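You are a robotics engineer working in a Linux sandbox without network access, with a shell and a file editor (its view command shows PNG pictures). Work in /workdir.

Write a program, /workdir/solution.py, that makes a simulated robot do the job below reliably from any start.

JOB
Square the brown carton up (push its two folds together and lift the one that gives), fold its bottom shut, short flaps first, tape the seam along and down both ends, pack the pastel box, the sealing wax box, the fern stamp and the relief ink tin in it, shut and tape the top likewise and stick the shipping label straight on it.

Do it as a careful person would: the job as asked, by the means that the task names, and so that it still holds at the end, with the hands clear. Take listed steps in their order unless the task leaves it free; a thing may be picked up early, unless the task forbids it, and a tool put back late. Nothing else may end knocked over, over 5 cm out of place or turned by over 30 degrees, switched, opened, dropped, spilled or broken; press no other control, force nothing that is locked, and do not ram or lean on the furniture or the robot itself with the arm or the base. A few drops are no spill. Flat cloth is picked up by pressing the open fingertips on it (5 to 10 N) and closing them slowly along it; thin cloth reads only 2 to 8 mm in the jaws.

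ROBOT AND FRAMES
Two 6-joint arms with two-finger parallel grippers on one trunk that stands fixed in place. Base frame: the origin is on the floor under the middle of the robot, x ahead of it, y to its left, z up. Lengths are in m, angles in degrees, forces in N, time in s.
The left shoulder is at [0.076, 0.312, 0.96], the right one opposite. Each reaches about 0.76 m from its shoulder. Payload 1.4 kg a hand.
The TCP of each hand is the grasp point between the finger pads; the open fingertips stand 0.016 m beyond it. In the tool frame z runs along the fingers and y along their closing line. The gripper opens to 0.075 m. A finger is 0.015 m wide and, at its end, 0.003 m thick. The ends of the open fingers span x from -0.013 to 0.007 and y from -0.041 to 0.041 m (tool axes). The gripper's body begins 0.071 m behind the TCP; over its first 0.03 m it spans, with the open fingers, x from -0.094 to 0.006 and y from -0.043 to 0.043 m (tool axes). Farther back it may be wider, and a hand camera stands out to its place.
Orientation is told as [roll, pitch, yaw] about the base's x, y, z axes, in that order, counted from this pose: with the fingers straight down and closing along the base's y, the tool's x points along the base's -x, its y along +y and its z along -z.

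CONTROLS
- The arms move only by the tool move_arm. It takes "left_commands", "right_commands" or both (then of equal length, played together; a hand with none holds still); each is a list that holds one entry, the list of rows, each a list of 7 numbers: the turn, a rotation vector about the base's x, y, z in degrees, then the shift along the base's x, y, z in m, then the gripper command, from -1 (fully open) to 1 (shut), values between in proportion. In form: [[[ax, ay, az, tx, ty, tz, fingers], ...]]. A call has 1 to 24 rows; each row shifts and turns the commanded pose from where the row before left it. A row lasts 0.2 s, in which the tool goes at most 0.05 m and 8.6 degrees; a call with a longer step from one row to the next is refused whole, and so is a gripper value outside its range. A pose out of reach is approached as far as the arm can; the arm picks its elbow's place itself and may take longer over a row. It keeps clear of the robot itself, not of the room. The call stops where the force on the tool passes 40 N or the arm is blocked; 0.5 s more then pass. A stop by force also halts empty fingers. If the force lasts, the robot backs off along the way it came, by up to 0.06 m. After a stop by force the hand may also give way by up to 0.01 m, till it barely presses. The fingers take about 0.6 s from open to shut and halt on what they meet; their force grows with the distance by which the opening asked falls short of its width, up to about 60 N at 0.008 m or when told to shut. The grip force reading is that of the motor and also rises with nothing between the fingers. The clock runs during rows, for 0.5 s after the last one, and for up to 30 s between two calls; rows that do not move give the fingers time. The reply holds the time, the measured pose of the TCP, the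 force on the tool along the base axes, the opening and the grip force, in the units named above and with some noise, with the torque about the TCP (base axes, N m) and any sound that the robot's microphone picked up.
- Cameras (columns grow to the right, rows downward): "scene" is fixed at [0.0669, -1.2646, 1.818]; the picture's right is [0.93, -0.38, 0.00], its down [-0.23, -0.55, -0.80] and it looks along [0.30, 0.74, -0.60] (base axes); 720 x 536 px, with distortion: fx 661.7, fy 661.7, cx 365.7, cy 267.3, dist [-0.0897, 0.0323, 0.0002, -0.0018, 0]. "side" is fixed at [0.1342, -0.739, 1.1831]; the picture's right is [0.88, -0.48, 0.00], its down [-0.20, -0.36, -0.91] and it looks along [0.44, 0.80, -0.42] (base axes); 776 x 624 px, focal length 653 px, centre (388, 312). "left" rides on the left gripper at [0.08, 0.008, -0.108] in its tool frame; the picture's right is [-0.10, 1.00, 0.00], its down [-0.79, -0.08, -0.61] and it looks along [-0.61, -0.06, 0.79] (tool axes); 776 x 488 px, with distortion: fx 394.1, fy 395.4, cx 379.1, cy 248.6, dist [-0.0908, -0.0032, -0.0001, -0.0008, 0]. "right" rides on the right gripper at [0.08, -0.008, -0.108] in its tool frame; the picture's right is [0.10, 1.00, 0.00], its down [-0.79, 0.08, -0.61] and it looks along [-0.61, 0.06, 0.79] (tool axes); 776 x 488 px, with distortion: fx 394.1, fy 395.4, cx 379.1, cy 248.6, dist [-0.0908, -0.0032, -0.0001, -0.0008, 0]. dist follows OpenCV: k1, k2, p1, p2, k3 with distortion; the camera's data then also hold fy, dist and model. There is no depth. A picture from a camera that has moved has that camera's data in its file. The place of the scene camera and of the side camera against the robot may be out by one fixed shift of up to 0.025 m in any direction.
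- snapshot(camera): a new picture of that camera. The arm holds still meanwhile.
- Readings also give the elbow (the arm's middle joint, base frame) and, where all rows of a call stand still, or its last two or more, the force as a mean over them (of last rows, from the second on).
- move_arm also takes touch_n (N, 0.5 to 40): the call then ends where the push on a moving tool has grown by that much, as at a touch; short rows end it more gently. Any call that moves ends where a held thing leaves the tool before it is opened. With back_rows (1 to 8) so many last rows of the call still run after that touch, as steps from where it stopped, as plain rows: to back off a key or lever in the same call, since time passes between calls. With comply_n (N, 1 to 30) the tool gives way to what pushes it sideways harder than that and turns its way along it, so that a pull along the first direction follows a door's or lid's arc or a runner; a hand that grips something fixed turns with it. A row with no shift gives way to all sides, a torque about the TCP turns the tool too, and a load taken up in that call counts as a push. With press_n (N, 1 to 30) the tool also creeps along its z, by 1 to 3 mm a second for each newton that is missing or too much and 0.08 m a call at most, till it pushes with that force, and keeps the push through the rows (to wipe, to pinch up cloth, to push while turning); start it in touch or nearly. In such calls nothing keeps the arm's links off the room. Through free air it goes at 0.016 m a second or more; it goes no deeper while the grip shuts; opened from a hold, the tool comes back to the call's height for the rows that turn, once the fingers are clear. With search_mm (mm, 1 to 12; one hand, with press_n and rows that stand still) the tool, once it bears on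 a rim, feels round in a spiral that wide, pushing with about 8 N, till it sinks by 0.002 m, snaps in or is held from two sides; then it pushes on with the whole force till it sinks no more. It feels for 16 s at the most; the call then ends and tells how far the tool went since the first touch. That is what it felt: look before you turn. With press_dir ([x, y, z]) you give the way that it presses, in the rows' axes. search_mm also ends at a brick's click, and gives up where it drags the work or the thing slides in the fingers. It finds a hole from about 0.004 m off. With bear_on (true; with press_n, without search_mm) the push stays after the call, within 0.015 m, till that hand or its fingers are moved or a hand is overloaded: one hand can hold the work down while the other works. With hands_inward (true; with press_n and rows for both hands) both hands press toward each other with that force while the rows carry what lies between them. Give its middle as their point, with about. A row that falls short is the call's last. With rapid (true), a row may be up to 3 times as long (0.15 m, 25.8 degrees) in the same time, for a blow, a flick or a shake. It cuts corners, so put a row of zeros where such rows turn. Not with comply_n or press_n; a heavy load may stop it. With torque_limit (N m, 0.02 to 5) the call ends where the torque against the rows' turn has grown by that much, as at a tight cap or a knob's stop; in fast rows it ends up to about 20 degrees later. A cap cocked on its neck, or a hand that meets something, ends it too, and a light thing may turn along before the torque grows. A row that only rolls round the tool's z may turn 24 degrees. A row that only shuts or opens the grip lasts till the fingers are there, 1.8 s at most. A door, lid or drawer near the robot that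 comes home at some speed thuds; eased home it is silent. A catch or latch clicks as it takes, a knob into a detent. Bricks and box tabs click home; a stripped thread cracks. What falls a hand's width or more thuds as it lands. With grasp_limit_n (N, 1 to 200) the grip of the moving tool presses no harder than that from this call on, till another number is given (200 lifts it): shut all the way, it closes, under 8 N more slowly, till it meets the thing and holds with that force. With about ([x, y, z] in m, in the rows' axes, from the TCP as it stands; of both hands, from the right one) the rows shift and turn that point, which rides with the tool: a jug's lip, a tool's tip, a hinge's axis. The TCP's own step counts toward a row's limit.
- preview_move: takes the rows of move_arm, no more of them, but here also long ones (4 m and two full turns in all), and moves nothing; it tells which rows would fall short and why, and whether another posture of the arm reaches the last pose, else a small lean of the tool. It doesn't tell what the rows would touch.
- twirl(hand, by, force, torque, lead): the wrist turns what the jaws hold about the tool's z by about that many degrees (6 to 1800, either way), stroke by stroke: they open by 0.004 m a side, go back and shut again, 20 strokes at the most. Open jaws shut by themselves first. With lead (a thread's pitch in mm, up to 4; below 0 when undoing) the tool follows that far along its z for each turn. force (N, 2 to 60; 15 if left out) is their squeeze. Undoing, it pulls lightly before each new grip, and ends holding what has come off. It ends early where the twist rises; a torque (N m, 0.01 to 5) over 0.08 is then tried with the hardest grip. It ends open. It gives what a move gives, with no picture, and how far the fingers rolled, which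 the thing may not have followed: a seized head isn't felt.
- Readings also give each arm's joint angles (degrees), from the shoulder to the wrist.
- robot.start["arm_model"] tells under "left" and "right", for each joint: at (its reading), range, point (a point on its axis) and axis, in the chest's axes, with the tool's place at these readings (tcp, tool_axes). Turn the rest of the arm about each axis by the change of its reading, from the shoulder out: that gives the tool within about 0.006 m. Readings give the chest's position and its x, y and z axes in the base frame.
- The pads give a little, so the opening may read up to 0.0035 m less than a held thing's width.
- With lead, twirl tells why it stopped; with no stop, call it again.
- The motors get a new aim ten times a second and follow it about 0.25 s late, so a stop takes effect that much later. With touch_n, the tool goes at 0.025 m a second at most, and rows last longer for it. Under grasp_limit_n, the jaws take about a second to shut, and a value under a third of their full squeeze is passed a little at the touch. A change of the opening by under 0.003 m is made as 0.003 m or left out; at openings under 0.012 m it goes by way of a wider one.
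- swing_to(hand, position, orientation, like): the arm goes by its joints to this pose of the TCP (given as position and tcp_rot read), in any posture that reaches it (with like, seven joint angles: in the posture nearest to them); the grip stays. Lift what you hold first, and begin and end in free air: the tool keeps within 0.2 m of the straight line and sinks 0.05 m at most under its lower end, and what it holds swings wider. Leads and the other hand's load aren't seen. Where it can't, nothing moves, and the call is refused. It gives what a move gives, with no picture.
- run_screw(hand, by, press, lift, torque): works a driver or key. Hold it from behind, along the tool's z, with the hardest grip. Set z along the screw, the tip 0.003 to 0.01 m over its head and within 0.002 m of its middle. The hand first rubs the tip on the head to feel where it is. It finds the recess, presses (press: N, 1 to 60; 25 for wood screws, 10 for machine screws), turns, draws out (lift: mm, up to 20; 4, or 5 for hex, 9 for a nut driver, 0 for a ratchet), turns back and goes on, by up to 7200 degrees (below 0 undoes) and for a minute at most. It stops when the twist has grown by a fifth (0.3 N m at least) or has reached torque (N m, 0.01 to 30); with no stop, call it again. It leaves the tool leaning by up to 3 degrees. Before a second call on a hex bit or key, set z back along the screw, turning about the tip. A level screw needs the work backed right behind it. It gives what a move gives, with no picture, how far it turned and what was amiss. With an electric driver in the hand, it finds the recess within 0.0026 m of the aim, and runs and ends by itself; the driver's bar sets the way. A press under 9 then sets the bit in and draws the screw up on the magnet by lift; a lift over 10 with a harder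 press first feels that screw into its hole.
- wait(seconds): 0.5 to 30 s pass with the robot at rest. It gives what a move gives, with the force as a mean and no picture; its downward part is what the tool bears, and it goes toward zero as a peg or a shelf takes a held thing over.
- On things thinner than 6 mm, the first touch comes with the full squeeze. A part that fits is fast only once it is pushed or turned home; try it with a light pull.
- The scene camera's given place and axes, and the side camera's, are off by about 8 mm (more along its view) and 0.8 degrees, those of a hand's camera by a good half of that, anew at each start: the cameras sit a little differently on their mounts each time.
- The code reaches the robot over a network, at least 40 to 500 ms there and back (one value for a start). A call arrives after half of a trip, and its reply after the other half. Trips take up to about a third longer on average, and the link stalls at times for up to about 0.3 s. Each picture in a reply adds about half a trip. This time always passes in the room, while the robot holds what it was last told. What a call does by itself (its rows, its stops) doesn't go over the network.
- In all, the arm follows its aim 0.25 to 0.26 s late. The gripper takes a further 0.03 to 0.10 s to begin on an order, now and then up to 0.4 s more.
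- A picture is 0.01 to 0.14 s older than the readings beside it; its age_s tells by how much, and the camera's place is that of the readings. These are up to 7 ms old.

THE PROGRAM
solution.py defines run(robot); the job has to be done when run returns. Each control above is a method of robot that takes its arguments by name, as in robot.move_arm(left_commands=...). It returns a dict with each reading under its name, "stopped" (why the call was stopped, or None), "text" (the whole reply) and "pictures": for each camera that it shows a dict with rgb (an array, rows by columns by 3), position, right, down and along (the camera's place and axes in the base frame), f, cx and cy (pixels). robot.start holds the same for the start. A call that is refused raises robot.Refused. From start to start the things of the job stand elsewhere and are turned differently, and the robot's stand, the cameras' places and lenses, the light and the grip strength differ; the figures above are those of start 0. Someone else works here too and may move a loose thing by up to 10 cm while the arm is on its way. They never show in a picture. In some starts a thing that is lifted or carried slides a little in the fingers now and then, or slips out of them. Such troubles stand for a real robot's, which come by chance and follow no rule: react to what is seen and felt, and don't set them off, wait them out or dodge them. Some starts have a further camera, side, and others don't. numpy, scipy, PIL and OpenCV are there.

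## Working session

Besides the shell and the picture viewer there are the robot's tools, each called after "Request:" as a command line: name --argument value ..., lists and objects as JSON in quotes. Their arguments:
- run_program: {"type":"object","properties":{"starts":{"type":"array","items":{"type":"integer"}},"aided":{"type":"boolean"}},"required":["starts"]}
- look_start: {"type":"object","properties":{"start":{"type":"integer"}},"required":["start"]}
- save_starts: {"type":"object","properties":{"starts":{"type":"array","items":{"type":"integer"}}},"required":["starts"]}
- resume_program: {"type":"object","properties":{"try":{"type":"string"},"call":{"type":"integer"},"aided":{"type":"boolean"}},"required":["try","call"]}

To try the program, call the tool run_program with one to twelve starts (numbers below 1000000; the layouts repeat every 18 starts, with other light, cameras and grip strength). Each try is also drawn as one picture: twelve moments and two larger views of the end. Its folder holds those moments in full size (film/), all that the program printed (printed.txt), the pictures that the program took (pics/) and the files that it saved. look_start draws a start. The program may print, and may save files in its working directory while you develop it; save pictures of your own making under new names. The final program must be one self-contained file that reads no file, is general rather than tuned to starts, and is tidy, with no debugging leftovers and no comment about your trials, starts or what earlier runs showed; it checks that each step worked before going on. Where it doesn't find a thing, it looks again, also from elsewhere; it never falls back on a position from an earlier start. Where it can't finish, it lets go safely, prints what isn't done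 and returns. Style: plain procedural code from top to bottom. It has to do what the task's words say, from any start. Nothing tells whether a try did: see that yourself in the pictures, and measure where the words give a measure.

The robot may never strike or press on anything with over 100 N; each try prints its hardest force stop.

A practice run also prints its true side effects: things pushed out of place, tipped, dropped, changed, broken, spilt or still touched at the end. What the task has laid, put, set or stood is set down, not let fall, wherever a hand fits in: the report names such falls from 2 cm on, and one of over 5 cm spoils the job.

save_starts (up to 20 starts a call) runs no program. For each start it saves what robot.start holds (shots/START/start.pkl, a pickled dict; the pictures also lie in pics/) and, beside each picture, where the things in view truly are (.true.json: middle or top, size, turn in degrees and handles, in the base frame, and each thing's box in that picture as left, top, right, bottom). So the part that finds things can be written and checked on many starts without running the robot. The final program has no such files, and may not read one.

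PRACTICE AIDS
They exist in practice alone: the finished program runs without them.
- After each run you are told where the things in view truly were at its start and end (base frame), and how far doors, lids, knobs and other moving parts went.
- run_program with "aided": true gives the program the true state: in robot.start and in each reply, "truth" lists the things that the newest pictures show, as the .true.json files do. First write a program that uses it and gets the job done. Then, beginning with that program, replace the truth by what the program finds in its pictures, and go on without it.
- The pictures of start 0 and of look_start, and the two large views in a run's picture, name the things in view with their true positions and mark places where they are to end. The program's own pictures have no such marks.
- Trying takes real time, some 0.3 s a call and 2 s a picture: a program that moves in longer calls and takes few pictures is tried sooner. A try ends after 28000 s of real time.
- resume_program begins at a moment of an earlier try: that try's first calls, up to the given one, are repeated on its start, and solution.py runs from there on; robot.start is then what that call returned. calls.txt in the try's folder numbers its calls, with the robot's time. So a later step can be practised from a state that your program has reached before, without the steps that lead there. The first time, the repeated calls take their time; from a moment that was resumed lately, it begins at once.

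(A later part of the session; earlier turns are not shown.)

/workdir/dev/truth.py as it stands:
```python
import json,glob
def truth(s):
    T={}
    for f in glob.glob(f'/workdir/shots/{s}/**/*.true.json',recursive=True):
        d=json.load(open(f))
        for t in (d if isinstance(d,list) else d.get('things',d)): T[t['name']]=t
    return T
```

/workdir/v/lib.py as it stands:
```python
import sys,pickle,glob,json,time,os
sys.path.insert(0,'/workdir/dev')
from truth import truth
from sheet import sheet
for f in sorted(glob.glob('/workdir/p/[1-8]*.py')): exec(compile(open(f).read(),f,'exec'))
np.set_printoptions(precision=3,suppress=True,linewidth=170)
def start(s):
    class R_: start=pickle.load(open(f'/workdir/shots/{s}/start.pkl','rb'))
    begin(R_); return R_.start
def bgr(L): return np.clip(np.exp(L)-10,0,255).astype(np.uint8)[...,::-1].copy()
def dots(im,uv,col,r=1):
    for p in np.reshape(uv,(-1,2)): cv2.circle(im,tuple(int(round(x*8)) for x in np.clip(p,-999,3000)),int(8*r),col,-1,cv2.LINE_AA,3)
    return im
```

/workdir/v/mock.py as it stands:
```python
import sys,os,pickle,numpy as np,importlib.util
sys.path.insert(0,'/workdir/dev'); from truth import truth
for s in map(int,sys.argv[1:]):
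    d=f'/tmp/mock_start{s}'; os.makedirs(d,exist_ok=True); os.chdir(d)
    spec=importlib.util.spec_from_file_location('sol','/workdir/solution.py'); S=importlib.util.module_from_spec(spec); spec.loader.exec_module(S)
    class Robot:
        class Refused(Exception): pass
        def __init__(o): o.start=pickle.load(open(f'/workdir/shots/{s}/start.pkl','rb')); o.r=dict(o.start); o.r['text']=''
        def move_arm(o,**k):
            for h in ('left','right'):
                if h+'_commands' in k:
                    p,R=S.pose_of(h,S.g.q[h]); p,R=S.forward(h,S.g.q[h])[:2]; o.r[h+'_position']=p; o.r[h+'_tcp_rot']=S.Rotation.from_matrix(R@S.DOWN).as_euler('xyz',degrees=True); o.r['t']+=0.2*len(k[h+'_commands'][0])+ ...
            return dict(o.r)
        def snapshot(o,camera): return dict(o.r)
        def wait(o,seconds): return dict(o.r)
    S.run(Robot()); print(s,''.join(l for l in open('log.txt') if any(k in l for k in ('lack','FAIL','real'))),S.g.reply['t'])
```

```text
truly, parts that move: brown carton left bottom flap turns from 90 (shut) to 0 (open) degrees: 0 at the start, 0 to 0 on the way, 0 at the end; brown carton front bottom flap turns from 90 (shut) to 0 (open) degrees: 0 at the start, 0 to 0 on the way, 0 at the end; brown carton left wall turns from 90 (shut) to 0 (open) degrees: 2 at the start, 2 to 2 on the way, 2 at the end; brown carton back bottom flap turns from 90 (shut) to 0 (open) degrees: 0 at the start, 0 to 0 on the way, 0 at the end; brown carton back wall turns from 90 (shut) to 0 (open) degrees: 178 at the start, 178 to 178 on the way, 178 at the end; brown carton right bottom flap turns from 90 (shut) to 0 (open) degrees: -0 at the start, -0 to -0 on the way, -0 at the end; brown carton left top flap turns from 90 (shut) to 0 (open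) degrees: 0 at the start, 0 to 0 on the way, 0 at the end; brown carton front top flap turns from 90 (shut) to 0 (open) degrees: 0 at the start, 0 to 0 on the way, 0 at the end
Traceback (most recent call last):
  File "solution.py", line 784, in run
    begin(robot); park('left','right'); pic=shoot('scene'); g.table=find_table([pic]); g.carton=flat_carton(find_flat_carton(pic)); log(g.table,g.carton)
                                            ~~~~~^^^^^^^^^
  File "solution.py", line 527, in shoot
    g.reply = {**g.reply, **g.robot.snapshot(camera=camera)}
                            ~~~~~~~~~~~~~~~~^^^^^^^^^^^^^^^
  File "solution.py", line 719, in call
    r = getattr(o.r, name)(**k); note(r)
                                 ~~~~^^^
  File "solution.py", line 714, in note
    if extra and r['t'] > 0: log('   TEXT', extra)
                 ~^^^^^
KeyError: 't'

start 27: the program crashed; ended at 8 s after 5 calls; force stops 0; side effects: none; picture: runs/065_start27/film.png
truly, at the start (base frame, m): brown carton middle [0.3, -0.177, 0.722], turned -76.0 degrees; pastel box middle [0.278, 0.121, 0.731], turned -163.0 degrees; brown carton inside top [0.256, -0.188, 0.793], turned -76.0 degrees; sealing wax box middle [0.373, 0.152, 0.73], turned 88.0 degrees; fern stamp middle [0.444, 0.014, 0.732], turned -23.0 degrees; relief ink tin middle [0.354, 0.032, 0.737], turned -22.0 degrees; shipping label middle [0.558, 0.068, 0.795], turned -95.0 degrees; brown carton left wall middle [0.291, -0.143, 0.728], turned to 2.0 degrees (shut 90.0, open 0.0); brown carton front top flap middle [0.383, -0.157, 0.722], turned to 0.0 degrees (shut 90.0, open 0.0); brown carton left top flap middle [0.371, -0.123, 0.728], turned to 0.0 degrees (shut 90.0,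 open 0.0); brown carton back wall middle [0.334, -0.313, 0.731], turned to 178.0 degrees (shut 90.0, open 0.0); brown carton back top flap middle [0.417, -0.292, 0.731], turned to 0.0 degrees (shut 90.0, open 0.0); brown carton front bottom flap middle [0.216, -0.198, 0.722], turned to 0.0 degrees (shut 90.0, open 0.0); brown carton left bottom flap middle [0.211, -0.163, 0.728], turned to 0.0 degrees (shut 90.0, open 0.0); brown carton right wall middle [0.342, -0.348, 0.724], turned to 2.0 degrees (shut 90.0, open 0.0); brown carton back bottom flap middle [0.25, -0.334, 0.731], turned to 0.0 degrees (shut 90.0, open 0.0)
truly, at the end (base frame, m): brown carton middle [0.3, -0.177, 0.722], turned -76.0 degrees; pastel box middle [0.278, 0.121, 0.731], turned -163.0 degrees; brown carton inside top [0.256, -0.188, 0.793], turned -76.0 degrees; sealing wax box middle [0.373, 0.152, 0.73], turned 88.0 degrees; fern stamp middle [0.444, 0.014, 0.732], turned -23.0 degrees; relief ink tin middle [0.354, 0.032, 0.737], turned -22.0 degrees; shipping label middle [0.558, 0.068, 0.795], turned -95.0 degrees; brown carton right bottom flap middle [0.262, -0.367, 0.724], turned to -0.0 degrees (shut 90.0, open 0.0); brown carton back bottom flap middle [0.25, -0.334, 0.731], turned to 0.0 degrees (shut 90.0, open 0.0); brown carton right wall middle [0.342, -0.348, 0.724], turned to 2.0 degrees (shut 90.0, open 0.0); brown carton back wall middle [0.334, -0.313, 0.731], turned to 178.0 degrees (shut 90.0, open 0.0); red tape gun middle [0.414, -0.475, 0.749], turned 13.0 degrees; brown carton front bottom flap middle [0.216, -0.198, 0.722], turned to 0.0 degrees (shut 90.0, open 0.0); brown carton left bottom flap middle [0.211, -0.163, 0.728], turned to 0.0 degrees (shut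 90.0, open 0.0); brown carton back top flap middle [0.417, -0.292, 0.731], turned to 0.0 degrees (shut 90.0, open 0.0)
truly, parts that move: brown carton left wall turns from 90 (shut) to 0 (open) degrees: 2 at the start, 2 to 2 on the way, 2 at the end; brown carton front top flap turns from 90 (shut) to 0 (open) degrees: 0 at the start, 0 to 0 on the way, 0 at the end; brown carton left top flap turns from 90 (shut) to 0 (open) degrees: 0 at the start, 0 to 0 on the way, 0 at the end; brown carton back wall turns from 90 (shut) to 0 (open) degrees: 178 at the start, 178 to 178 on the way, 178 at the end; brown carton back top flap turns from 90 (shut) to 0 (open) degrees: 0 at the start, 0 to 0 on the way, 0 at the end; brown carton front bottom flap turns from 90 (shut) to 0 (open) degrees: 0 at the start, 0 to 0 on the way, 0 at the end; brown carton left bottom flap turns from 90 (shut) to 0 (open) degrees: 0 at the start, 0 to 0 on the way, 0 at the end; brown carton right wall turns from 90 (shut) to 0 (open) degrees: 2 at the start, 2 to 2 on the way, 2 at the end
Traceback (most recent call last):
  File "solution.py", line 784, in run
    begin(robot); park('left','right'); pic=shoot('scene'); g.table=find_table([pic]); g.carton=flat_carton(find_flat_carton(pic)); log(g.table,g.carton)
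                                            ~~~~~^^^^^^^^^
  File "solution.py", line 527, in shoot
    g.reply = {**g.reply, **g.robot.snapshot(camera=camera)}
                            ~~~~~~~~~~~~~~~~^^^^^^^^^^^^^^^
  File "solution.py", line 719, in call
    r = getattr(o.r, name)(**k); note(r)
                                 ~~~~^^^
  File "solution.py", line 714, in note
    if extra and r['t'] > 0: log('   TEXT', extra)
                 ~^^^^^
KeyError: 't'

start 28: the program crashed; ended at 8 s after 5 calls; force stops 0; side effects: none; picture: runs/065_start28/film.png
truly, at the start (base frame, m): brown carton middle [0.48, -0.115, 0.722], turned -85.0 degrees; pastel box middle [0.336, 0.211, 0.731], turned 66.0 degrees; brown carton inside top [0.435, -0.118, 0.793], turned -85.0 degrees; sealing wax box middle [0.331, 0.057, 0.73], turned -16.0 degrees; fern stamp middle [0.503, 0.115, 0.732], turned 88.0 degrees; relief ink tin middle [0.415, 0.107, 0.737], turned -91.0 degrees; shipping label middle [0.593, 0.151, 0.795], turned -115.0 degrees; brown carton back bottom flap middle [0.405, -0.261, 0.731], turned to 0.0 degrees (shut 90.0, open 0.0); brown carton front bottom flap middle [0.394, -0.122, 0.722], turned to 0.0 degrees (shut 90.0, open 0.0); brown carton left bottom flap middle [0.395, -0.086, 0.728], turned to 0.0 degrees (shut 90.0, open 0.0); brown carton right bottom flap middle [0.412, -0.296, 0.724], turned to -0.0 degrees (shut 90.0, open 0.0); brown carton back wall middle [0.491, -0.254, 0.731], turned to 178.0 degrees (shut 90.0, open 0.0); brown carton left wall middle [0.477, -0.08, 0.728], turned to 2.0 degrees (shut 90.0, open 0.0); brown carton right wall middle [0.494, -0.289, 0.724], turned to 2.0 degrees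 (shut 90.0, open 0.0); brown carton back top flap middle [0.577, -0.247, 0.731], turned to 0.0 degrees (shut 90.0, open 0.0); brown carton front top flap middle [0.566, -0.107, 0.722], turned to 0.0 degrees (shut 90.0, open 0.0)
truly, at the end (base frame, m): brown carton middle [0.48, -0.115, 0.722], turned -85.0 degrees; pastel box middle [0.336, 0.211, 0.731], turned 66.0 degrees; brown carton inside top [0.435, -0.118, 0.793], turned -85.0 degrees; sealing wax box middle [0.331, 0.057, 0.73], turned -16.0 degrees; fern stamp middle [0.503, 0.115, 0.732], turned 88.0 degrees; relief ink tin middle [0.415, 0.107, 0.737], turned -91.0 degrees; shipping label middle [0.593, 0.151, 0.795], turned -115.0 degrees; red tape gun middle [0.453, -0.477, 0.749], turned 13.0 degrees; brown carton right bottom flap middle [0.412, -0.296, 0.724], turned to -0.0 degrees (shut 90.0, open 0.0); brown carton back bottom flap middle [0.405, -0.261, 0.731], turned to 0.0 degrees (shut 90.0, open 0.0)
truly, parts that move: brown carton back bottom flap turns from 90 (shut) to 0 (open) degrees: 0 at the start, 0 to 0 on the way, 0 at the end; brown carton front bottom flap turns from 90 (shut) to 0 (open) degrees: 0 at the start, 0 to 0 on the way, 0 at the end; brown carton left bottom flap turns from 90 (shut) to 0 (open) degrees: 0 at the start, 0 to 0 on the way, 0 at the end; brown carton right bottom flap turns from 90 (shut) to 0 (open) degrees: -0 at the start, -0 to -0 on the way, -0 at the end; brown carton back wall turns from 90 (shut) to 0 (open) degrees: 178 at the start, 178 to 178 on the way, 178 at the end; brown carton left wall turns from 90 (shut) to 0 (open) degrees: 2 at the start, 2 to 2 on the way, 2 at the end; brown carton right wall turns from 90 (shut) to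 0 (open) degrees: 2 at the start, 2 to 2 on the way, 2 at the end; brown carton back top flap turns from 90 (shut) to 0 (open) degrees: 0 at the start, 0 to 0 on the way, 0 at the end
Traceback (most recent call last):
  File "solution.py", line 784, in run
    begin(robot); park('left','right'); pic=shoot('scene'); g.table=find_table([pic]); g.carton=flat_carton(find_flat_carton(pic)); log(g.table,g.carton)
                                            ~~~~~^^^^^^^^^
  File "solution.py", line 527, in shoot
    g.reply = {**g.reply, **g.robot.snapshot(camera=camera)}
                            ~~~~~~~~~~~~~~~~^^^^^^^^^^^^^^^
  File "solution.py", line 719, in call
    r = getattr(o.r, name)(**k); note(r)
                                 ~~~~^^^
  File "solution.py", line 714, in note
    if extra and r['t'] > 0: log('   TEXT', extra)
                 ~^^^^^
KeyError: 't'

start 30: the program crashed; ended at 6 s after 5 calls; force stops 0; side effects: none; picture: runs/065_start30/film.png
truly, at the start (base frame, m): pastel box middle [0.363, 0.127, 0.731], turned -79.0 degrees; brown carton inside top [0.473, -0.153, 0.793], turned -92.0 degrees; sealing wax box middle [0.326, -0.002, 0.73], turned -115.0 degrees; fern stamp middle [0.446, 0.085, 0.732], turned -144.0 degrees; relief ink tin middle [0.331, -0.098, 0.737], turned -53.0 degrees; shipping label middle [0.537, 0.045, 0.795], turned -81.0 degrees; brown carton back bottom flap middle [0.425, -0.291, 0.731], turned to 0.0 degrees (shut 90.0, open 0.0); brown carton right bottom flap middle [0.427, -0.326, 0.724], turned to -0.0 degrees (shut 90.0, open 0.0); brown carton front bottom flap middle [0.431, -0.151, 0.722], turned to 0.0 degrees (shut 90.0, open 0.0); brown carton left bottom flap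 middle [0.436, -0.117, 0.728], turned to 0.0 degrees (shut 90.0, open 0.0); brown carton back wall middle [0.511, -0.295, 0.731], turned to 178.0 degrees (shut 90.0, open 0.0); brown carton right wall middle [0.51, -0.33, 0.724], turned to 2.0 degrees (shut 90.0, open 0.0); brown carton left wall middle [0.519, -0.12, 0.728], turned to 2.0 degrees (shut 90.0, open 0.0); label feeder middle [0.575, 0.051, 0.757], turned -81.0 degrees; brown carton back top flap middle [0.597, -0.299, 0.731], turned to 0.0 degrees (shut 90.0, open 0.0); red tape gun middle [0.455, -0.502, 0.749], turned 18.0 degrees
truly, at the end (base frame, m): pastel box middle [0.363, 0.127, 0.731], turned -79.0 degrees; brown carton inside top [0.473, -0.153, 0.793], turned -92.0 degrees; sealing wax box middle [0.326, -0.002, 0.73], turned -115.0 degrees; fern stamp middle [0.446, 0.085, 0.732], turned -144.0 degrees; relief ink tin middle [0.331, -0.098, 0.737], turned -53.0 degrees; shipping label middle [0.537, 0.045, 0.795], turned -81.0 degrees; brown carton right bottom flap middle [0.427, -0.326, 0.724], turned to -0.0 degrees (shut 90.0, open 0.0); brown carton back bottom flap middle [0.425, -0.291, 0.731], turned to 0.0 degrees (shut 90.0, open 0.0); red tape gun middle [0.455, -0.502, 0.749], turned 18.0 degrees; brown carton right wall middle [0.51, -0.33, 0.724], turned to 2.0 degrees (shut 90.0, open 0.0); brown carton back wall middle [0.511, -0.295, 0.731], turned to 178.0 degrees (shut 90.0, open 0.0); brown carton front bottom flap middle [0.431, -0.151, 0.722], turned to 0.0 degrees (shut 90.0, open 0.0); brown carton left bottom flap middle [0.436, -0.117, 0.728], turned to 0.0 degrees (shut 90.0, open 0.0); brown carton right top flap middle [0.592, -0.333, 0.724], turned to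 -0.0 degrees (shut 90.0, open 0.0)
truly, parts that move: brown carton back bottom flap turns from 90 (shut) to 0 (open) degrees: 0 at the start, 0 to 0 on the way, 0 at the end; brown carton right bottom flap turns from 90 (shut) to 0 (open) degrees: -0 at the start, -0 to -0 on the way, -0 at the end; brown carton front bottom flap turns from 90 (shut) to 0 (open) degrees: 0 at the start, 0 to 0 on the way, 0 at the end; brown carton left bottom flap turns from 90 (shut) to 0 (open) degrees: 0 at the start, 0 to 0 on the way, 0 at the end; brown carton back wall turns from 90 (shut) to 0 (open) degrees: 178 at the start, 178 to 178 on the way, 178 at the end; brown carton right wall turns from 90 (shut) to 0 (open) degrees: 2 at the start, 2 to 2 on the way, 2 at the end; brown carton left wall turns from 90 (shut) to 0 (open) degrees: 2 at the start, 2 to 2 on the way, 2 at the end; brown carton back top flap turns from 90 (shut) to 0 (open) degrees: 0 at the start, 0 to 0 on the way, 0 at the end
Traceback (most recent call last):
  File "solution.py", line 784, in run
    begin(robot); park('left','right'); pic=shoot('scene'); g.table=find_table([pic]); g.carton=flat_carton(find_flat_carton(pic)); log(g.table,g.carton)
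                                            ~~~~~^^^^^^^^^
  File "solution.py", line 527, in shoot
    g.reply = {**g.reply, **g.robot.snapshot(camera=camera)}
                            ~~~~~~~~~~~~~~~~^^^^^^^^^^^^^^^
  File "solution.py", line 719, in call
    r = getattr(o.r, name)(**k); note(r)
                                 ~~~~^^^
  File "solution.py", line 714, in note
    if extra and r['t'] > 0: log('   TEXT', extra)
                 ~^^^^^
KeyError: 't'

start 31: the program crashed; ended at 7 s after 5 calls; force stops 0; side effects: none; picture: runs/065_start31/film.png
truly, at the start (base frame, m): brown carton middle [0.483, -0.11, 0.722], turned -142.0 degrees; pastel box middle [0.566, 0.185, 0.731], turned -98.0 degrees; brown carton inside top [0.455, -0.076, 0.793], turned -142.0 degrees; sealing wax box middle [0.429, 0.13, 0.73], turned 164.0 degrees; fern stamp middle [0.644, 0.111, 0.732], turned 32.0 degrees; relief ink tin middle [0.563, 0.044, 0.737], turned 6.0 degrees; shipping label middle [0.672, 0.01, 0.795], turned -135.0 degrees; brown carton back bottom flap middle [0.32, -0.13, 0.731], turned to 0.0 degrees (shut 90.0, open 0.0); brown carton right bottom flap middle [0.295, -0.155, 0.724], turned to -0.0 degrees (shut 90.0, open 0.0); brown carton back wall middle [0.374, -0.198, 0.731], turned to 178.0 degrees (shut 90.0, open 0.0); brown carton front bottom flap middle [0.429, -0.043, 0.722], turned to 0.0 degrees (shut 90.0, open 0.0); brown carton left bottom flap middle [0.459, -0.024, 0.728], turned to 0.0 degrees (shut 90.0, open 0.0); brown carton back top flap middle [0.427, -0.265, 0.731], turned to 0.0 degrees (shut 90.0, open 0.0); brown carton left wall middle [0.511, -0.089, 0.728], turned to 2.0 degrees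 (shut 90.0, open 0.0); brown carton front top flap middle [0.537, -0.178, 0.722], turned to 0.0 degrees (shut 90.0, open 0.0); brown carton left top flap middle [0.562, -0.153, 0.728], turned to 0.0 degrees (shut 90.0, open 0.0)
truly, at the end (base frame, m): brown carton middle [0.483, -0.11, 0.722], turned -142.0 degrees; pastel box middle [0.566, 0.185, 0.731], turned -98.0 degrees; brown carton inside top [0.455, -0.076, 0.793], turned -142.0 degrees; sealing wax box middle [0.429, 0.13, 0.73], turned 164.0 degrees; fern stamp middle [0.644, 0.111, 0.732], turned 32.0 degrees; relief ink tin middle [0.563, 0.044, 0.737], turned 6.0 degrees; shipping label middle [0.672, 0.01, 0.795], turned -135.0 degrees; red tape gun middle [0.159, -0.349, 0.749], turned -35.0 degrees; brown carton right wall middle [0.346, -0.22, 0.724], turned to 2.0 degrees (shut 90.0, open 0.0); brown carton right top flap middle [0.398, -0.284, 0.724], turned to -0.0 degrees (shut 90.0, open 0.0); brown carton back wall middle [0.374, -0.198, 0.731], turned to 178.0 degrees (shut 90.0, open 0.0); brown carton right bottom flap middle [0.295, -0.155, 0.724], turned to -0.0 degrees (shut 90.0, open 0.0); brown carton back top flap middle [0.427, -0.265, 0.731], turned to 0.0 degrees (shut 90.0, open 0.0); brown carton back bottom flap middle [0.32, -0.13, 0.731], turned to 0.0 degrees (shut 90.0, open 0.0); green twine cone middle [0.383, -0.585, 0.787], turned -135.0 degrees; leaflet middle [0.602, -0.358, 0.853], turned -135.0 degrees
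truly, parts that move: brown carton back bottom flap turns from 90 (shut) to 0 (open) degrees: 0 at the start, 0 to 0 on the way, 0 at the end; brown carton right bottom flap turns from 90 (shut) to 0 (open) degrees: -0 at the start, -0 to -0 on the way, -0 at the end; brown carton back wall turns from 90 (shut) to 0 (open) degrees: 178 at the start, 178 to 178 on the way, 178 at the end; brown carton front bottom flap turns from 90 (shut) to 0 (open) degrees: 0 at the start, 0 to 0 on the way, 0 at the end; brown carton left bottom flap turns from 90 (shut) to 0 (open) degrees: 0 at the start, 0 to 0 on the way, 0 at the end; brown carton back top flap turns from 90 (shut) to 0 (open) degrees: 0 at the start, 0 to 0 on the way, 0 at the end; brown carton left wall turns from 90 (shut) to 0 (open) degrees: 2 at the start, 2 to 2 on the way, 2 at the end; brown carton front top flap turns from 90 (shut) to 0 (open) degrees: 0 at the start, 0 to 0 on the way, 0 at the end
Traceback (most recent call last):
  File "solution.py", line 784, in run
    begin(robot); park('left','right'); pic=shoot('scene'); g.table=find_table([pic]); g.carton=flat_carton(find_flat_carton(pic)); log(g.table,g.carton)
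                                            ~~~~~^^^^^^^^^
  File "solution.py", line 527, in shoot
    g.reply = {**g.reply, **g.robot.snapshot(camera=camera)}
                            ~~~~~~~~~~~~~~~~^^^^^^^^^^^^^^^
  File "solution.py", line 719, in call
    r = getattr(o.r, name)(**k); note(r)
                                 ~~~~^^^
  File "solution.py", line 714, in note
    if extra and r['t'] > 0: log('   TEXT', extra)
                 ~^^^^^
KeyError: 't'

start 33: the program crashed; ended at 7 s after 5 calls; force stops 0; side effects: none; picture: runs/065_start33/film.png
truly, at the start (base frame, m): brown carton middle [0.441, -0.167, 0.722], turned -108.0 degrees; pastel box middle [0.305, 0.122, 0.731], turned -93.0 degrees; brown carton inside top [0.398, -0.154, 0.793], turned -108.0 degrees; sealing wax box middle [0.306, 0.044, 0.73], turned 2.0 degrees; fern stamp middle [0.411, 0.14, 0.732], turned -95.0 degrees; relief ink tin middle [0.304, -0.03, 0.737], turned -106.0 degrees; shipping label middle [0.519, 0.109, 0.795], turned -97.0 degrees; brown carton front bottom flap middle [0.358, -0.141, 0.722], turned to 0.0 degrees (shut 90.0, open 0.0); brown carton left bottom flap middle [0.373, -0.109, 0.728], turned to 0.0 degrees (shut 90.0, open 0.0); brown carton left wall middle [0.451, -0.134, 0.728], turned to 2.0 degrees (shut 90.0, open 0.0); brown carton back bottom flap middle [0.315, -0.274, 0.731], turned to 0.0 degrees (shut 90.0, open 0.0); brown carton back wall middle [0.397, -0.3, 0.731], turned to 178.0 degrees (shut 90.0, open 0.0); brown carton right bottom flap middle [0.308, -0.308, 0.724], turned to -0.0 degrees (shut 90.0, open 0.0); brown carton left top flap middle [0.53, -0.159, 0.728], turned to 0.0 degrees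 (shut 90.0, open 0.0); brown carton front top flap middle [0.523, -0.194, 0.722], turned to 0.0 degrees (shut 90.0, open 0.0); brown carton right wall middle [0.387, -0.334, 0.724], turned to 2.0 degrees (shut 90.0, open 0.0)
truly, at the end (base frame, m): brown carton middle [0.441, -0.167, 0.722], turned -108.0 degrees; pastel box middle [0.305, 0.122, 0.731], turned -93.0 degrees; brown carton inside top [0.398, -0.154, 0.793], turned -108.0 degrees; sealing wax box middle [0.306, 0.044, 0.73], turned 2.0 degrees; fern stamp middle [0.411, 0.14, 0.732], turned -95.0 degrees; relief ink tin middle [0.304, -0.03, 0.737], turned -106.0 degrees; shipping label middle [0.519, 0.109, 0.795], turned -97.0 degrees; brown carton back bottom flap middle [0.315, -0.274, 0.731], turned to 0.0 degrees (shut 90.0, open 0.0); brown carton right bottom flap middle [0.308, -0.308, 0.724], turned to -0.0 degrees (shut 90.0, open 0.0); brown carton back wall middle [0.397, -0.3, 0.731], turned to 178.0 degrees (shut 90.0, open 0.0); brown carton right wall middle [0.387, -0.334, 0.724], turned to 2.0 degrees (shut 90.0, open 0.0); brown carton front bottom flap middle [0.358, -0.141, 0.722], turned to 0.0 degrees (shut 90.0, open 0.0); brown carton back top flap middle [0.48, -0.327, 0.731], turned to 0.0 degrees (shut 90.0, open 0.0); brown carton left bottom flap middle [0.373, -0.109, 0.728], turned to 0.0 degrees (shut 90.0, open 0.0); red tape gun middle [0.396, -0.495, 0.749], turned 7.0 degrees; brown carton left wall middle [0.451, -0.134, 0.728], turned to 2.0 degrees (shut 90.0, open 0.0)
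truly, parts that move: brown carton front bottom flap turns from 90 (shut) to 0 (open) degrees: 0 at the start, 0 to 0 on the way, 0 at the end; brown carton left bottom flap turns from 90 (shut) to 0 (open) degrees: 0 at the start, 0 to 0 on the way, 0 at the end; brown carton left wall turns from 90 (shut) to 0 (open) degrees: 2 at the start, 2 to 2 on the way, 2 at the end; brown carton back bottom flap turns from 90 (shut) to 0 (open) degrees: 0 at the start, 0 to 0 on the way, 0 at the end; brown carton back wall turns from 90 (shut) to 0 (open) degrees: 178 at the start, 178 to 178 on the way, 178 at the end; brown carton right bottom flap turns from 90 (shut) to 0 (open) degrees: -0 at the start, -0 to -0 on the way, -0 at the end; brown carton left top flap turns from 90 (shut) to 0 (open) degrees: 0 at the start, 0 to 0 on the way, 0 at the end; brown carton front top flap turns from 90 (shut) to 0 (open) degrees: 0 at the start, 0 to 0 on the way, 0 at the end
Traceback (most recent call last):
  File "solution.py", line 784, in run
    begin(robot); park('left','right'); pic=shoot('scene'); g.table=find_table([pic]); g.carton=flat_carton(find_flat_carton(pic)); log(g.table,g.carton)
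                                            ~~~~~^^^^^^^^^
  File "solution.py", line 527, in shoot
    g.reply = {**g.reply, **g.robot.snapshot(camera=camera)}
                            ~~~~~~~~~~~~~~~~^^^^^^^^^^^^^^^
  File "solution.py", line 719, in call
    r = getattr(o.r, name)(**k); note(r)
                                 ~~~~^^^
  File "solution.py", line 714, in note
    if extra and r['t'] > 0: log('   TEXT', extra)
                 ~^^^^^
KeyError: 't'

start 35: the program crashed; ended at 9 s after 5 calls; force stops 0; side effects: none; picture: runs/065_start35/film.png
truly, at the start (base frame, m): brown carton middle [0.363, -0.081, 0.722], turned -136.0 degrees; pastel box middle [0.423, 0.172, 0.731], turned 30.0 degrees; brown carton inside top [0.332, -0.049, 0.793], turned -136.0 degrees; sealing wax box middle [0.547, 0.087, 0.73], turned 74.0 degrees; fern stamp middle [0.56, -0.103, 0.732], turned -99.0 degrees; relief ink tin middle [0.464, 0.035, 0.737], turned -41.0 degrees; shipping label middle [0.615, 0.007, 0.795], turned -125.0 degrees; brown carton front top flap middle [0.423, -0.143, 0.722], turned to 0.0 degrees (shut 90.0, open 0.0); brown carton left top flap middle [0.446, -0.116, 0.728], turned to 0.0 degrees (shut 90.0, open 0.0); brown carton back top flap middle [0.323, -0.24, 0.731], turned to 0.0 degrees (shut 90.0, open 0.0); brown carton left wall middle [0.388, -0.056, 0.728], turned to 2.0 degrees (shut 90.0, open 0.0); brown carton back wall middle [0.263, -0.178, 0.731], turned to 178.0 degrees (shut 90.0, open 0.0); brown carton front bottom flap middle [0.303, -0.019, 0.722], turned to 0.0 degrees (shut 90.0, open 0.0); brown carton left bottom flap middle [0.331, 0.003, 0.728], turned to 0.0 degrees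 (shut 90.0, open 0.0); brown carton back bottom flap middle [0.203, -0.117, 0.731], turned to 0.0 degrees (shut 90.0, open 0.0); brown carton right bottom flap middle [0.18, -0.144, 0.724], turned to -0.0 degrees (shut 90.0, open 0.0)
truly, at the end (base frame, m): brown carton middle [0.363, -0.081, 0.722], turned -136.0 degrees; pastel box middle [0.423, 0.172, 0.731], turned 30.0 degrees; brown carton inside top [0.332, -0.049, 0.793], turned -136.0 degrees; sealing wax box middle [0.547, 0.087, 0.73], turned 74.0 degrees; fern stamp middle [0.56, -0.103, 0.732], turned -99.0 degrees; relief ink tin middle [0.464, 0.035, 0.737], turned -41.0 degrees; shipping label middle [0.615, 0.007, 0.795], turned -125.0 degrees; red tape gun middle [0.157, -0.333, 0.749], turned -30.0 degrees; brown carton right top flap middle [0.295, -0.262, 0.724], turned to -0.0 degrees (shut 90.0, open 0.0); brown carton back top flap middle [0.323, -0.24, 0.731], turned to 0.0 degrees (shut 90.0, open 0.0); brown carton right wall middle [0.238, -0.203, 0.724], turned to 2.0 degrees (shut 90.0, open 0.0); brown carton back wall middle [0.263, -0.178, 0.731], turned to 178.0 degrees (shut 90.0, open 0.0); brown carton right bottom flap middle [0.18, -0.144, 0.724], turned to -0.0 degrees (shut 90.0, open 0.0); leaflet middle [0.531, -0.358, 0.853], turned -135.0 degrees; brown carton back bottom flap middle [0.203, -0.117, 0.731], turned to 0.0 degrees (shut 90.0, open 0.0); brown carton front top flap middle [0.423, -0.143, 0.722], turned to 0.0 degrees (shut 90.0, open 0.0)
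truly, parts that move: brown carton front top flap turns from 90 (shut) to 0 (open) degrees: 0 at the start, 0 to 0 on the way, 0 at the end; brown carton left top flap turns from 90 (shut) to 0 (open) degrees: 0 at the start, 0 to 0 on the way, 0 at the end; brown carton back top flap turns from 90 (shut) to 0 (open) degrees: 0 at the start, 0 to 0 on the way, 0 at the end; brown carton left wall turns from 90 (shut) to 0 (open) degrees: 2 at the start, 2 to 2 on the way, 2 at the end; brown carton back wall turns from 90 (shut) to 0 (open) degrees: 178 at the start, 178 to 178 on the way, 178 at the end; brown carton front bottom flap turns from 90 (shut) to 0 (open) degrees: 0 at the start, 0 to 0 on the way, 0 at the end; brown carton left bottom flap turns from 90 (shut) to 0 (open) degrees: 0 at the start, 0 to 0 on the way, 0 at the end; brown carton back bottom flap turns from 90 (shut) to 0 (open) degrees: 0 at the start, 0 to 0 on the way, 0 at the end
Traceback (most recent call last):
  File "solution.py", line 784, in run
    begin(robot); park('left','right'); pic=shoot('scene'); g.table=find_table([pic]); g.carton=flat_carton(find_flat_carton(pic)); log(g.table,g.carton)
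                                            ~~~~~^^^^^^^^^
  File "solution.py", line 527, in shoot
    g.reply = {**g.reply, **g.robot.snapshot(camera=camera)}
                            ~~~~~~~~~~~~~~~~^^^^^^^^^^^^^^^
  File "solution.py", line 719, in call
    r = getattr(o.r, name)(**k); note(r)
                                 ~~~~^^^
  File "solution.py", line 714, in note
    if extra and r['t'] > 0: log('   TEXT', extra)
                 ~^^^^^
KeyError: 't'
```

```bash
cd /workdir; for d in $(ls -d runs/* | tail -12); do echo $d $(stat -c %y $d/log.txt | cut -c12-19) $(grep -c shot $d/log.txt) $(grep -E "real|FAIL|lack|TEXT" $d/log.txt | cut -c1-150 | head -4); done; tail -4 runs/065_start18/log.txt
```

```text
runs/065_start18 02:03:30 0
runs/065_start20 02:03:29 0
runs/065_start22 02:04:14 0
runs/065_start23 02:04:07 0
runs/065_start25 02:03:30 0
runs/065_start26 02:04:49 0
runs/065_start27 02:04:12 0
runs/065_start28 02:04:46 0
runs/065_start30 02:03:21 0
runs/065_start31 02:04:48 0
runs/065_start33 02:04:40 0
runs/065_start35 02:04:16 0
t1.5 L 340,203,936 e0,0,0/0 F0,0,0 m21  | c515,-128,726 psi-21 th2 
t3.1 L 269,301,992 e-1,1,2/0 F0,0,-2 m14 
t3.9 R 326,-68,936 e0,0,0/0 F0,0,0 m17 
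t8.3 R 128,-500,992 e-3,-2,2/1 F1,0,-3 m14 
```

```bash
cd /workdir; rm -rf runs/065_*; sed -i "s/if extra and r\['t'\] > 0: log/if extra and r.get('t', 0) > 0: log/" p/9_dev.py; sed -i "s/def snapshot(o,camera): return dict(o.r)/def snapshot(o,camera): return dict(pictures=o.r['pictures'],text='x')/" v/mock.py; dev/mk c1; python3 v/mock.py 0
```

```text
0 real 8.212602376937866
 86.00000000000001
```

Request:
run_program --starts '[18,27,31,26]' --aided true

```text
start 18: the program ran to its end; ended at 100 s after 66 calls; force stops 0; side effects: none; picture: runs/066_start18/film.png
truly, at the start (base frame, m): pastel box middle [0.405, 0.252, 0.731], turned -26.0 degrees; brown carton inside top [0.498, -0.047, 0.793], turned -111.0 degrees; sealing wax box middle [0.414, 0.148, 0.73], turned -4.0 degrees; fern stamp middle [0.572, 0.23, 0.732], turned -149.0 degrees; relief ink tin middle [0.535, 0.124, 0.737], turned 62.0 degrees; shipping label middle [0.703, 0.186, 0.795], turned -78.0 degrees; brown carton back bottom flap middle [0.409, -0.163, 0.731], turned to 0.0 degrees (shut 90.0, open 0.0); brown carton front bottom flap middle [0.459, -0.032, 0.722], turned to 0.0 degrees (shut 90.0, open 0.0); brown carton right bottom flap middle [0.4, -0.197, 0.724], turned to -0.0 degrees (shut 90.0, open 0.0); brown carton left bottom flap middle [0.476, -0.001, 0.728], turned to 0.0 degrees (shut 90.0, open 0.0); brown carton back wall middle [0.49, -0.194, 0.731], turned to 178.0 degrees (shut 90.0, open 0.0); brown carton right wall middle [0.477, -0.227, 0.724], turned to 2.0 degrees (shut 90.0, open 0.0); brown carton left wall middle [0.553, -0.03, 0.728], turned to 2.0 degrees (shut 90.0, open 0.0); brown carton back top flap middle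 [0.57, -0.225, 0.731], turned to 0.0 degrees (shut 90.0, open 0.0); brown carton front top flap middle [0.62, -0.094, 0.722], turned to 0.0 degrees (shut 90.0, open 0.0); brown carton right top flap middle [0.554, -0.256, 0.724], turned to -0.0 degrees (shut 90.0, open 0.0)
truly, at the end (base frame, m): brown carton middle [0.54, -0.063, 0.722], turned -111.0 degrees; pastel box middle [0.405, 0.252, 0.731], turned -26.0 degrees; brown carton inside top [0.498, -0.047, 0.793], turned -111.0 degrees; sealing wax box middle [0.414, 0.148, 0.73], turned -4.0 degrees; fern stamp middle [0.572, 0.23, 0.732], turned -149.0 degrees; relief ink tin middle [0.535, 0.124, 0.737], turned 62.0 degrees; shipping label middle [0.703, 0.186, 0.795], turned -78.0 degrees
truly, parts that move: brown carton back bottom flap turns from 90 (shut) to 0 (open) degrees: 0 at the start, 0 to 0 on the way, 0 at the end; brown carton front bottom flap turns from 90 (shut) to 0 (open) degrees: 0 at the start, 0 to 0 on the way, 0 at the end; brown carton right bottom flap turns from 90 (shut) to 0 (open) degrees: -0 at the start, -0 to -0 on the way, -0 at the end; brown carton left bottom flap turns from 90 (shut) to 0 (open) degrees: 0 at the start, 0 to 0 on the way, 0 at the end; brown carton back wall turns from 90 (shut) to 0 (open) degrees: 178 at the start, 178 to 178 on the way, 178 at the end; brown carton right wall turns from 90 (shut) to 0 (open) degrees: 2 at the start, 2 to 2 on the way, 2 at the end; brown carton left wall turns from 90 (shut) to 0 (open) degrees: 2 at the start, 2 to 2 on the way, 2 at the end; brown carton back top flap turns from 90 (shut) to 0 (open) degrees: 0 at the start, 0 to 0 on the way, 0 at the end

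start 27: the program ran to its end; ended at 96 s after 63 calls; force stops 0; side effects: none; picture: runs/066_start27/film.png
truly, at the start (base frame, m): brown carton middle [0.3, -0.177, 0.722], turned -76.0 degrees; pastel box middle [0.278, 0.121, 0.731], turned -163.0 degrees; brown carton inside top [0.256, -0.188, 0.793], turned -76.0 degrees; sealing wax box middle [0.373, 0.152, 0.73], turned 88.0 degrees; fern stamp middle [0.444, 0.014, 0.732], turned -23.0 degrees; relief ink tin middle [0.354, 0.032, 0.737], turned -22.0 degrees; shipping label middle [0.558, 0.068, 0.795], turned -95.0 degrees; brown carton left wall middle [0.291, -0.143, 0.728], turned to 2.0 degrees (shut 90.0, open 0.0); brown carton front top flap middle [0.383, -0.157, 0.722], turned to 0.0 degrees (shut 90.0, open 0.0); brown carton left top flap middle [0.371, -0.123, 0.728], turned to 0.0 degrees (shut 90.0, open 0.0); brown carton back wall middle [0.334, -0.313, 0.731], turned to 178.0 degrees (shut 90.0, open 0.0); brown carton back top flap middle [0.417, -0.292, 0.731], turned to 0.0 degrees (shut 90.0, open 0.0); brown carton front bottom flap middle [0.216, -0.198, 0.722], turned to 0.0 degrees (shut 90.0, open 0.0); brown carton left bottom flap middle [0.211, -0.163, 0.728], turned to 0.0 degrees (shut 90.0, open 0.0); brown carton right wall middle [0.342, -0.348, 0.724], turned to 2.0 degrees (shut 90.0, open 0.0); brown carton back bottom flap middle [0.25, -0.334, 0.731], turned to 0.0 degrees (shut 90.0, open 0.0)
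truly, at the end (base frame, m): brown carton middle [0.3, -0.177, 0.722], turned -76.0 degrees; pastel box middle [0.278, 0.121, 0.731], turned -163.0 degrees; brown carton inside top [0.256, -0.188, 0.793], turned -76.0 degrees; sealing wax box middle [0.373, 0.152, 0.73], turned 88.0 degrees; fern stamp middle [0.444, 0.014, 0.732], turned -23.0 degrees; relief ink tin middle [0.354, 0.032, 0.737], turned -22.0 degrees; shipping label middle [0.558, 0.068, 0.795], turned -95.0 degrees; brown carton right bottom flap middle [0.262, -0.367, 0.724], turned to -0.0 degrees (shut 90.0, open 0.0); brown carton back bottom flap middle [0.25, -0.334, 0.731], turned to 0.0 degrees (shut 90.0, open 0.0); brown carton right wall middle [0.342, -0.348, 0.724], turned to 2.0 degrees (shut 90.0, open 0.0); brown carton back wall middle [0.334, -0.313, 0.731], turned to 178.0 degrees (shut 90.0, open 0.0); red tape gun middle [0.414, -0.475, 0.749], turned 13.0 degrees; brown carton front bottom flap middle [0.216, -0.198, 0.722], turned to 0.0 degrees (shut 90.0, open 0.0); brown carton left bottom flap middle [0.211, -0.163, 0.728], turned to 0.0 degrees (shut 90.0, open 0.0); brown carton back top flap middle [0.417, -0.292, 0.731], turned to 0.0 degrees (shut 90.0, open 0.0)
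truly, parts that move: brown carton left wall turns from 90 (shut) to 0 (open) degrees: 2 at the start, 2 to 2 on the way, 2 at the end; brown carton front top flap turns from 90 (shut) to 0 (open) degrees: 0 at the start, 0 to 0 on the way, 0 at the end; brown carton left top flap turns from 90 (shut) to 0 (open) degrees: 0 at the start, 0 to 0 on the way, 0 at the end; brown carton back wall turns from 90 (shut) to 0 (open) degrees: 178 at the start, 178 to 178 on the way, 178 at the end; brown carton back top flap turns from 90 (shut) to 0 (open) degrees: 0 at the start, 0 to 0 on the way, 0 at the end; brown carton front bottom flap turns from 90 (shut) to 0 (open) degrees: 0 at the start, 0 to 0 on the way, 0 at the end; brown carton left bottom flap turns from 90 (shut) to 0 (open) degrees: 0 at the start, 0 to 0 on the way, 0 at the end; brown carton right wall turns from 90 (shut) to 0 (open) degrees: 2 at the start, 2 to 2 on the way, 2 at the end

start 31: the program crashed; ended at 64 s after 40 calls; force stops 0; side effects: none; picture: runs/066_start31/film.png
truly, at the start (base frame, m): brown carton middle [0.483, -0.11, 0.722], turned -142.0 degrees; pastel box middle [0.566, 0.185, 0.731], turned -98.0 degrees; brown carton inside top [0.455, -0.076, 0.793], turned -142.0 degrees; sealing wax box middle [0.429, 0.13, 0.73], turned 164.0 degrees; fern stamp middle [0.644, 0.111, 0.732], turned 32.0 degrees; relief ink tin middle [0.563, 0.044, 0.737], turned 6.0 degrees; shipping label middle [0.672, 0.01, 0.795], turned -135.0 degrees; brown carton back bottom flap middle [0.32, -0.13, 0.731], turned to 0.0 degrees (shut 90.0, open 0.0); brown carton right bottom flap middle [0.295, -0.155, 0.724], turned to -0.0 degrees (shut 90.0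, open 0.0); brown carton back wall middle [0.374, -0.198, 0.731], turned to 178.0 degrees (shut 90.0, open 0.0); brown carton front bottom flap middle [0.429, -0.043, 0.722], turned to 0.0 degrees (shut 90.0, open 0.0); brown carton left bottom flap middle [0.459, -0.024, 0.728], turned to 0.0 degrees (shut 90.0, open 0.0); brown carton back top flap middle [0.427, -0.265, 0.731], turned to 0.0 degrees (shut 90.0, open 0.0); brown carton left wall middle [0.511, -0.089, 0.728], turned to 2.0 degrees (shut 90.0, open 0.0); brown carton front top flap middle [0.537, -0.178, 0.722], turned to 0.0 degrees (shut 90.0, open 0.0); brown carton left top flap middle [0.562, -0.153, 0.728], turned to 0.0 degrees (shut 90.0, open 0.0)
truly, at the end (base frame, m): brown carton middle [0.483, -0.11, 0.722], turned -142.0 degrees; pastel box middle [0.566, 0.185, 0.731], turned -98.0 degrees; brown carton inside top [0.455, -0.076, 0.793], turned -142.0 degrees; sealing wax box middle [0.429, 0.13, 0.73], turned 164.0 degrees; fern stamp middle [0.644, 0.111, 0.732], turned 32.0 degrees; relief ink tin middle [0.563, 0.044, 0.737], turned 6.0 degrees; shipping label middle [0.672, 0.01, 0.795], turned -135.0 degrees; red tape gun middle [0.159, -0.349, 0.749], turned -35.0 degrees; brown carton right bottom flap middle [0.295, -0.155, 0.724], turned to -0.0 degrees (shut 90.0, open 0.0); brown carton back bottom flap middle [0.32, -0.13, 0.731], turned to 0.0 degrees (shut 90.0, open 0.0); brown carton right wall middle [0.346, -0.22, 0.724], turned to 2.0 degrees (shut 90.0, open 0.0); brown carton back wall middle [0.374, -0.198, 0.731], turned to 178.0 degrees (shut 90.0, open 0.0); brown carton right top flap middle [0.398, -0.284, 0.724], turned to -0.0 degrees (shut 90.0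, open 0.0); brown carton back top flap middle [0.427, -0.265, 0.731], turned to 0.0 degrees (shut 90.0, open 0.0); brown carton front bottom flap middle [0.429, -0.043, 0.722], turned to 0.0 degrees (shut 90.0, open 0.0); brown carton left bottom flap middle [0.459, -0.024, 0.728], turned to 0.0 degrees (shut 90.0, open 0.0)
truly, parts that move: brown carton back bottom flap turns from 90 (shut) to 0 (open) degrees: 0 at the start, 0 to 0 on the way, 0 at the end; brown carton right bottom flap turns from 90 (shut) to 0 (open) degrees: -0 at the start, -0 to -0 on the way, -0 at the end; brown carton back wall turns from 90 (shut) to 0 (open) degrees: 178 at the start, 178 to 178 on the way, 178 at the end; brown carton front bottom flap turns from 90 (shut) to 0 (open) degrees: 0 at the start, 0 to 0 on the way, 0 at the end; brown carton left bottom flap turns from 90 (shut) to 0 (open) degrees: 0 at the start, 0 to 0 on the way, 0 at the end; brown carton back top flap turns from 90 (shut) to 0 (open) degrees: 0 at the start, 0 to 0 on the way, 0 at the end; brown carton left wall turns from 90 (shut) to 0 (open) degrees: 2 at the start, 2 to 2 on the way, 2 at the end; brown carton front top flap turns from 90 (shut) to 0 (open) degrees: 0 at the start, 0 to 0 on the way, 0 at the end
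Traceback (most recent call last):
  File "solution.py", line 787, in run
    for h in SIDE: look_round(h)
                   ~~~~~~~~~~^^^
  File "solution.py", line 697, in look_round
    travel(**{hand: (p[i], R[i])})
    ~~~~~~^^^^^^^^^^^^^^^^^^^^^^^^
  File "solution.py", line 376, in travel
    go(**{hand: path[:1]}, by_joints=True)
    ~~^^^^^^^^^^^^^^^^^^^^^^^^^^^^^^^^^^^^
  File "solution.py", line 752, in go
    try: _go(left, right, **k)
         ~~~^^^^^^^^^^^^^^^^^^
  File "solution.py", line 307, in go
    raise Trouble("a pose is out of reach")
<run_path>.Trouble: a pose is out of reach

start 26: the program ran to its end; ended at 90 s after 59 calls; force stops 0; side effects: none; picture: runs/066_start26/film.png
truly, at the start (base frame, m): brown carton middle [0.467, -0.087, 0.722], turned -63.0 degrees; pastel box middle [0.403, 0.26, 0.731], turned 157.0 degrees; brown carton inside top [0.427, -0.108, 0.793], turned -63.0 degrees; sealing wax box middle [0.498, 0.176, 0.73], turned -103.0 degrees; fern stamp middle [0.547, 0.285, 0.732], turned -41.0 degrees; relief ink tin middle [0.343, 0.122, 0.737], turned 9.0 degrees; shipping label middle [0.618, 0.148, 0.795], turned -92.0 degrees; brown carton left bottom flap middle [0.378, -0.093, 0.728], turned to 0.0 degrees (shut 90.0, open 0.0); brown carton front bottom flap middle [0.39, -0.127, 0.722], turned to 0.0 degrees (shut 90.0, open 0.0); brown carton left wall middle [0.451, -0.056, 0.728], turned to 2.0 degrees (shut 90.0, open 0.0); brown carton back bottom flap middle [0.454, -0.251, 0.731], turned to 0.0 degrees (shut 90.0, open 0.0); brown carton back wall middle [0.531, -0.212, 0.731], turned to 178.0 degrees (shut 90.0, open 0.0); brown carton right bottom flap middle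 [0.473, -0.281, 0.724], turned to -0.0 degrees (shut 90.0, open 0.0); brown carton left top flap middle [0.525, -0.019, 0.728], turned to 0.0 degrees (shut 90.0, open 0.0); brown carton front top flap middle [0.544, -0.048, 0.722], turned to 0.0 degrees (shut 90.0, open 0.0); brown carton right wall middle [0.547, -0.243, 0.724], turned to 2.0 degrees (shut 90.0, open 0.0)
truly, at the end (base frame, m): brown carton middle [0.467, -0.087, 0.722], turned -63.0 degrees; pastel box middle [0.403, 0.26, 0.731], turned 157.0 degrees; brown carton inside top [0.427, -0.108, 0.793], turned -63.0 degrees; sealing wax box middle [0.498, 0.176, 0.73], turned -103.0 degrees; fern stamp middle [0.547, 0.285, 0.732], turned -41.0 degrees; relief ink tin middle [0.343, 0.122, 0.737], turned 9.0 degrees; shipping label middle [0.618, 0.148, 0.795], turned -92.0 degrees
truly, parts that move: brown carton left bottom flap turns from 90 (shut) to 0 (open) degrees: 0 at the start, 0 to 0 on the way, 0 at the end; brown carton front bottom flap turns from 90 (shut) to 0 (open) degrees: 0 at the start, 0 to 0 on the way, 0 at the end; brown carton left wall turns from 90 (shut) to 0 (open) degrees: 2 at the start, 2 to 2 on the way, 2 at the end; brown carton back bottom flap turns from 90 (shut) to 0 (open) degrees: 0 at the start, 0 to 0 on the way, 0 at the end; brown carton back wall turns from 90 (shut) to 0 (open) degrees: 178 at the start, 178 to 178 on the way, 178 at the end; brown carton right bottom flap turns from 90 (shut) to 0 (open) degrees: -0 at the start, -0 to -0 on the way, -0 at the end; brown carton left top flap turns from 90 (shut) to 0 (open) degrees: 0 at the start, 0 to 0 on the way, 0 at the end; brown carton front top flap turns from 90 (shut) to 0 (open)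 degrees: 0 at the start, 0 to 0 on the way, 0 at the end
```

```bash
cd /workdir; for d in $(ls -d runs/* | tail -4); do echo $d $(stat -c %y $d/log.txt | cut -c12-19) $(grep -c shot $d/log.txt) $(grep -E "real|FAIL|lack|TEXT" $d/log.txt | cut -c1-150 | head -4); done; tail -4 runs/*_start18/log.txt | tail -4
```

```text
runs/066_start18 02:08:41 18 TEXT ["right hand out of reach, approached as far as the arm can: row 9 (row 9: the arm would meet the robot's body; short by 0.004 m and 1.0 degre TEXT ["right hand out of reach, approached as far as the arm can: row 3 (row 3: the arm would meet the robot's body; short by 0.006 m and 4.0 degre TEXT ["stopped (right hand): the arm was blocked (arm near the robot's body); the commanded pose is now the measured one"] TEXT ['right hand out of reach, approached as far as the arm can: row 1 (row 1: joint 6 at its end (1 is at the shoulder); short by 0.003 m and 3.0
runs/066_start26 02:08:19 18 real 133.6292872428894
runs/066_start27 02:08:42 18 TEXT ["right hand out of reach, approached as far as the arm can: row 8 (row 8: the arm would meet the robot's body; short by 0.025 m and 7.0 degre real 155.96506524085999
runs/066_start31 02:07:34 11 TEXT ["right hand out of reach, approached as far as the arm can: row 5 (row 5: the arm would meet the robot's body; short by 0.023 m and 6.0 degre lack right 9tail: option used in invalid context -- 4
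```

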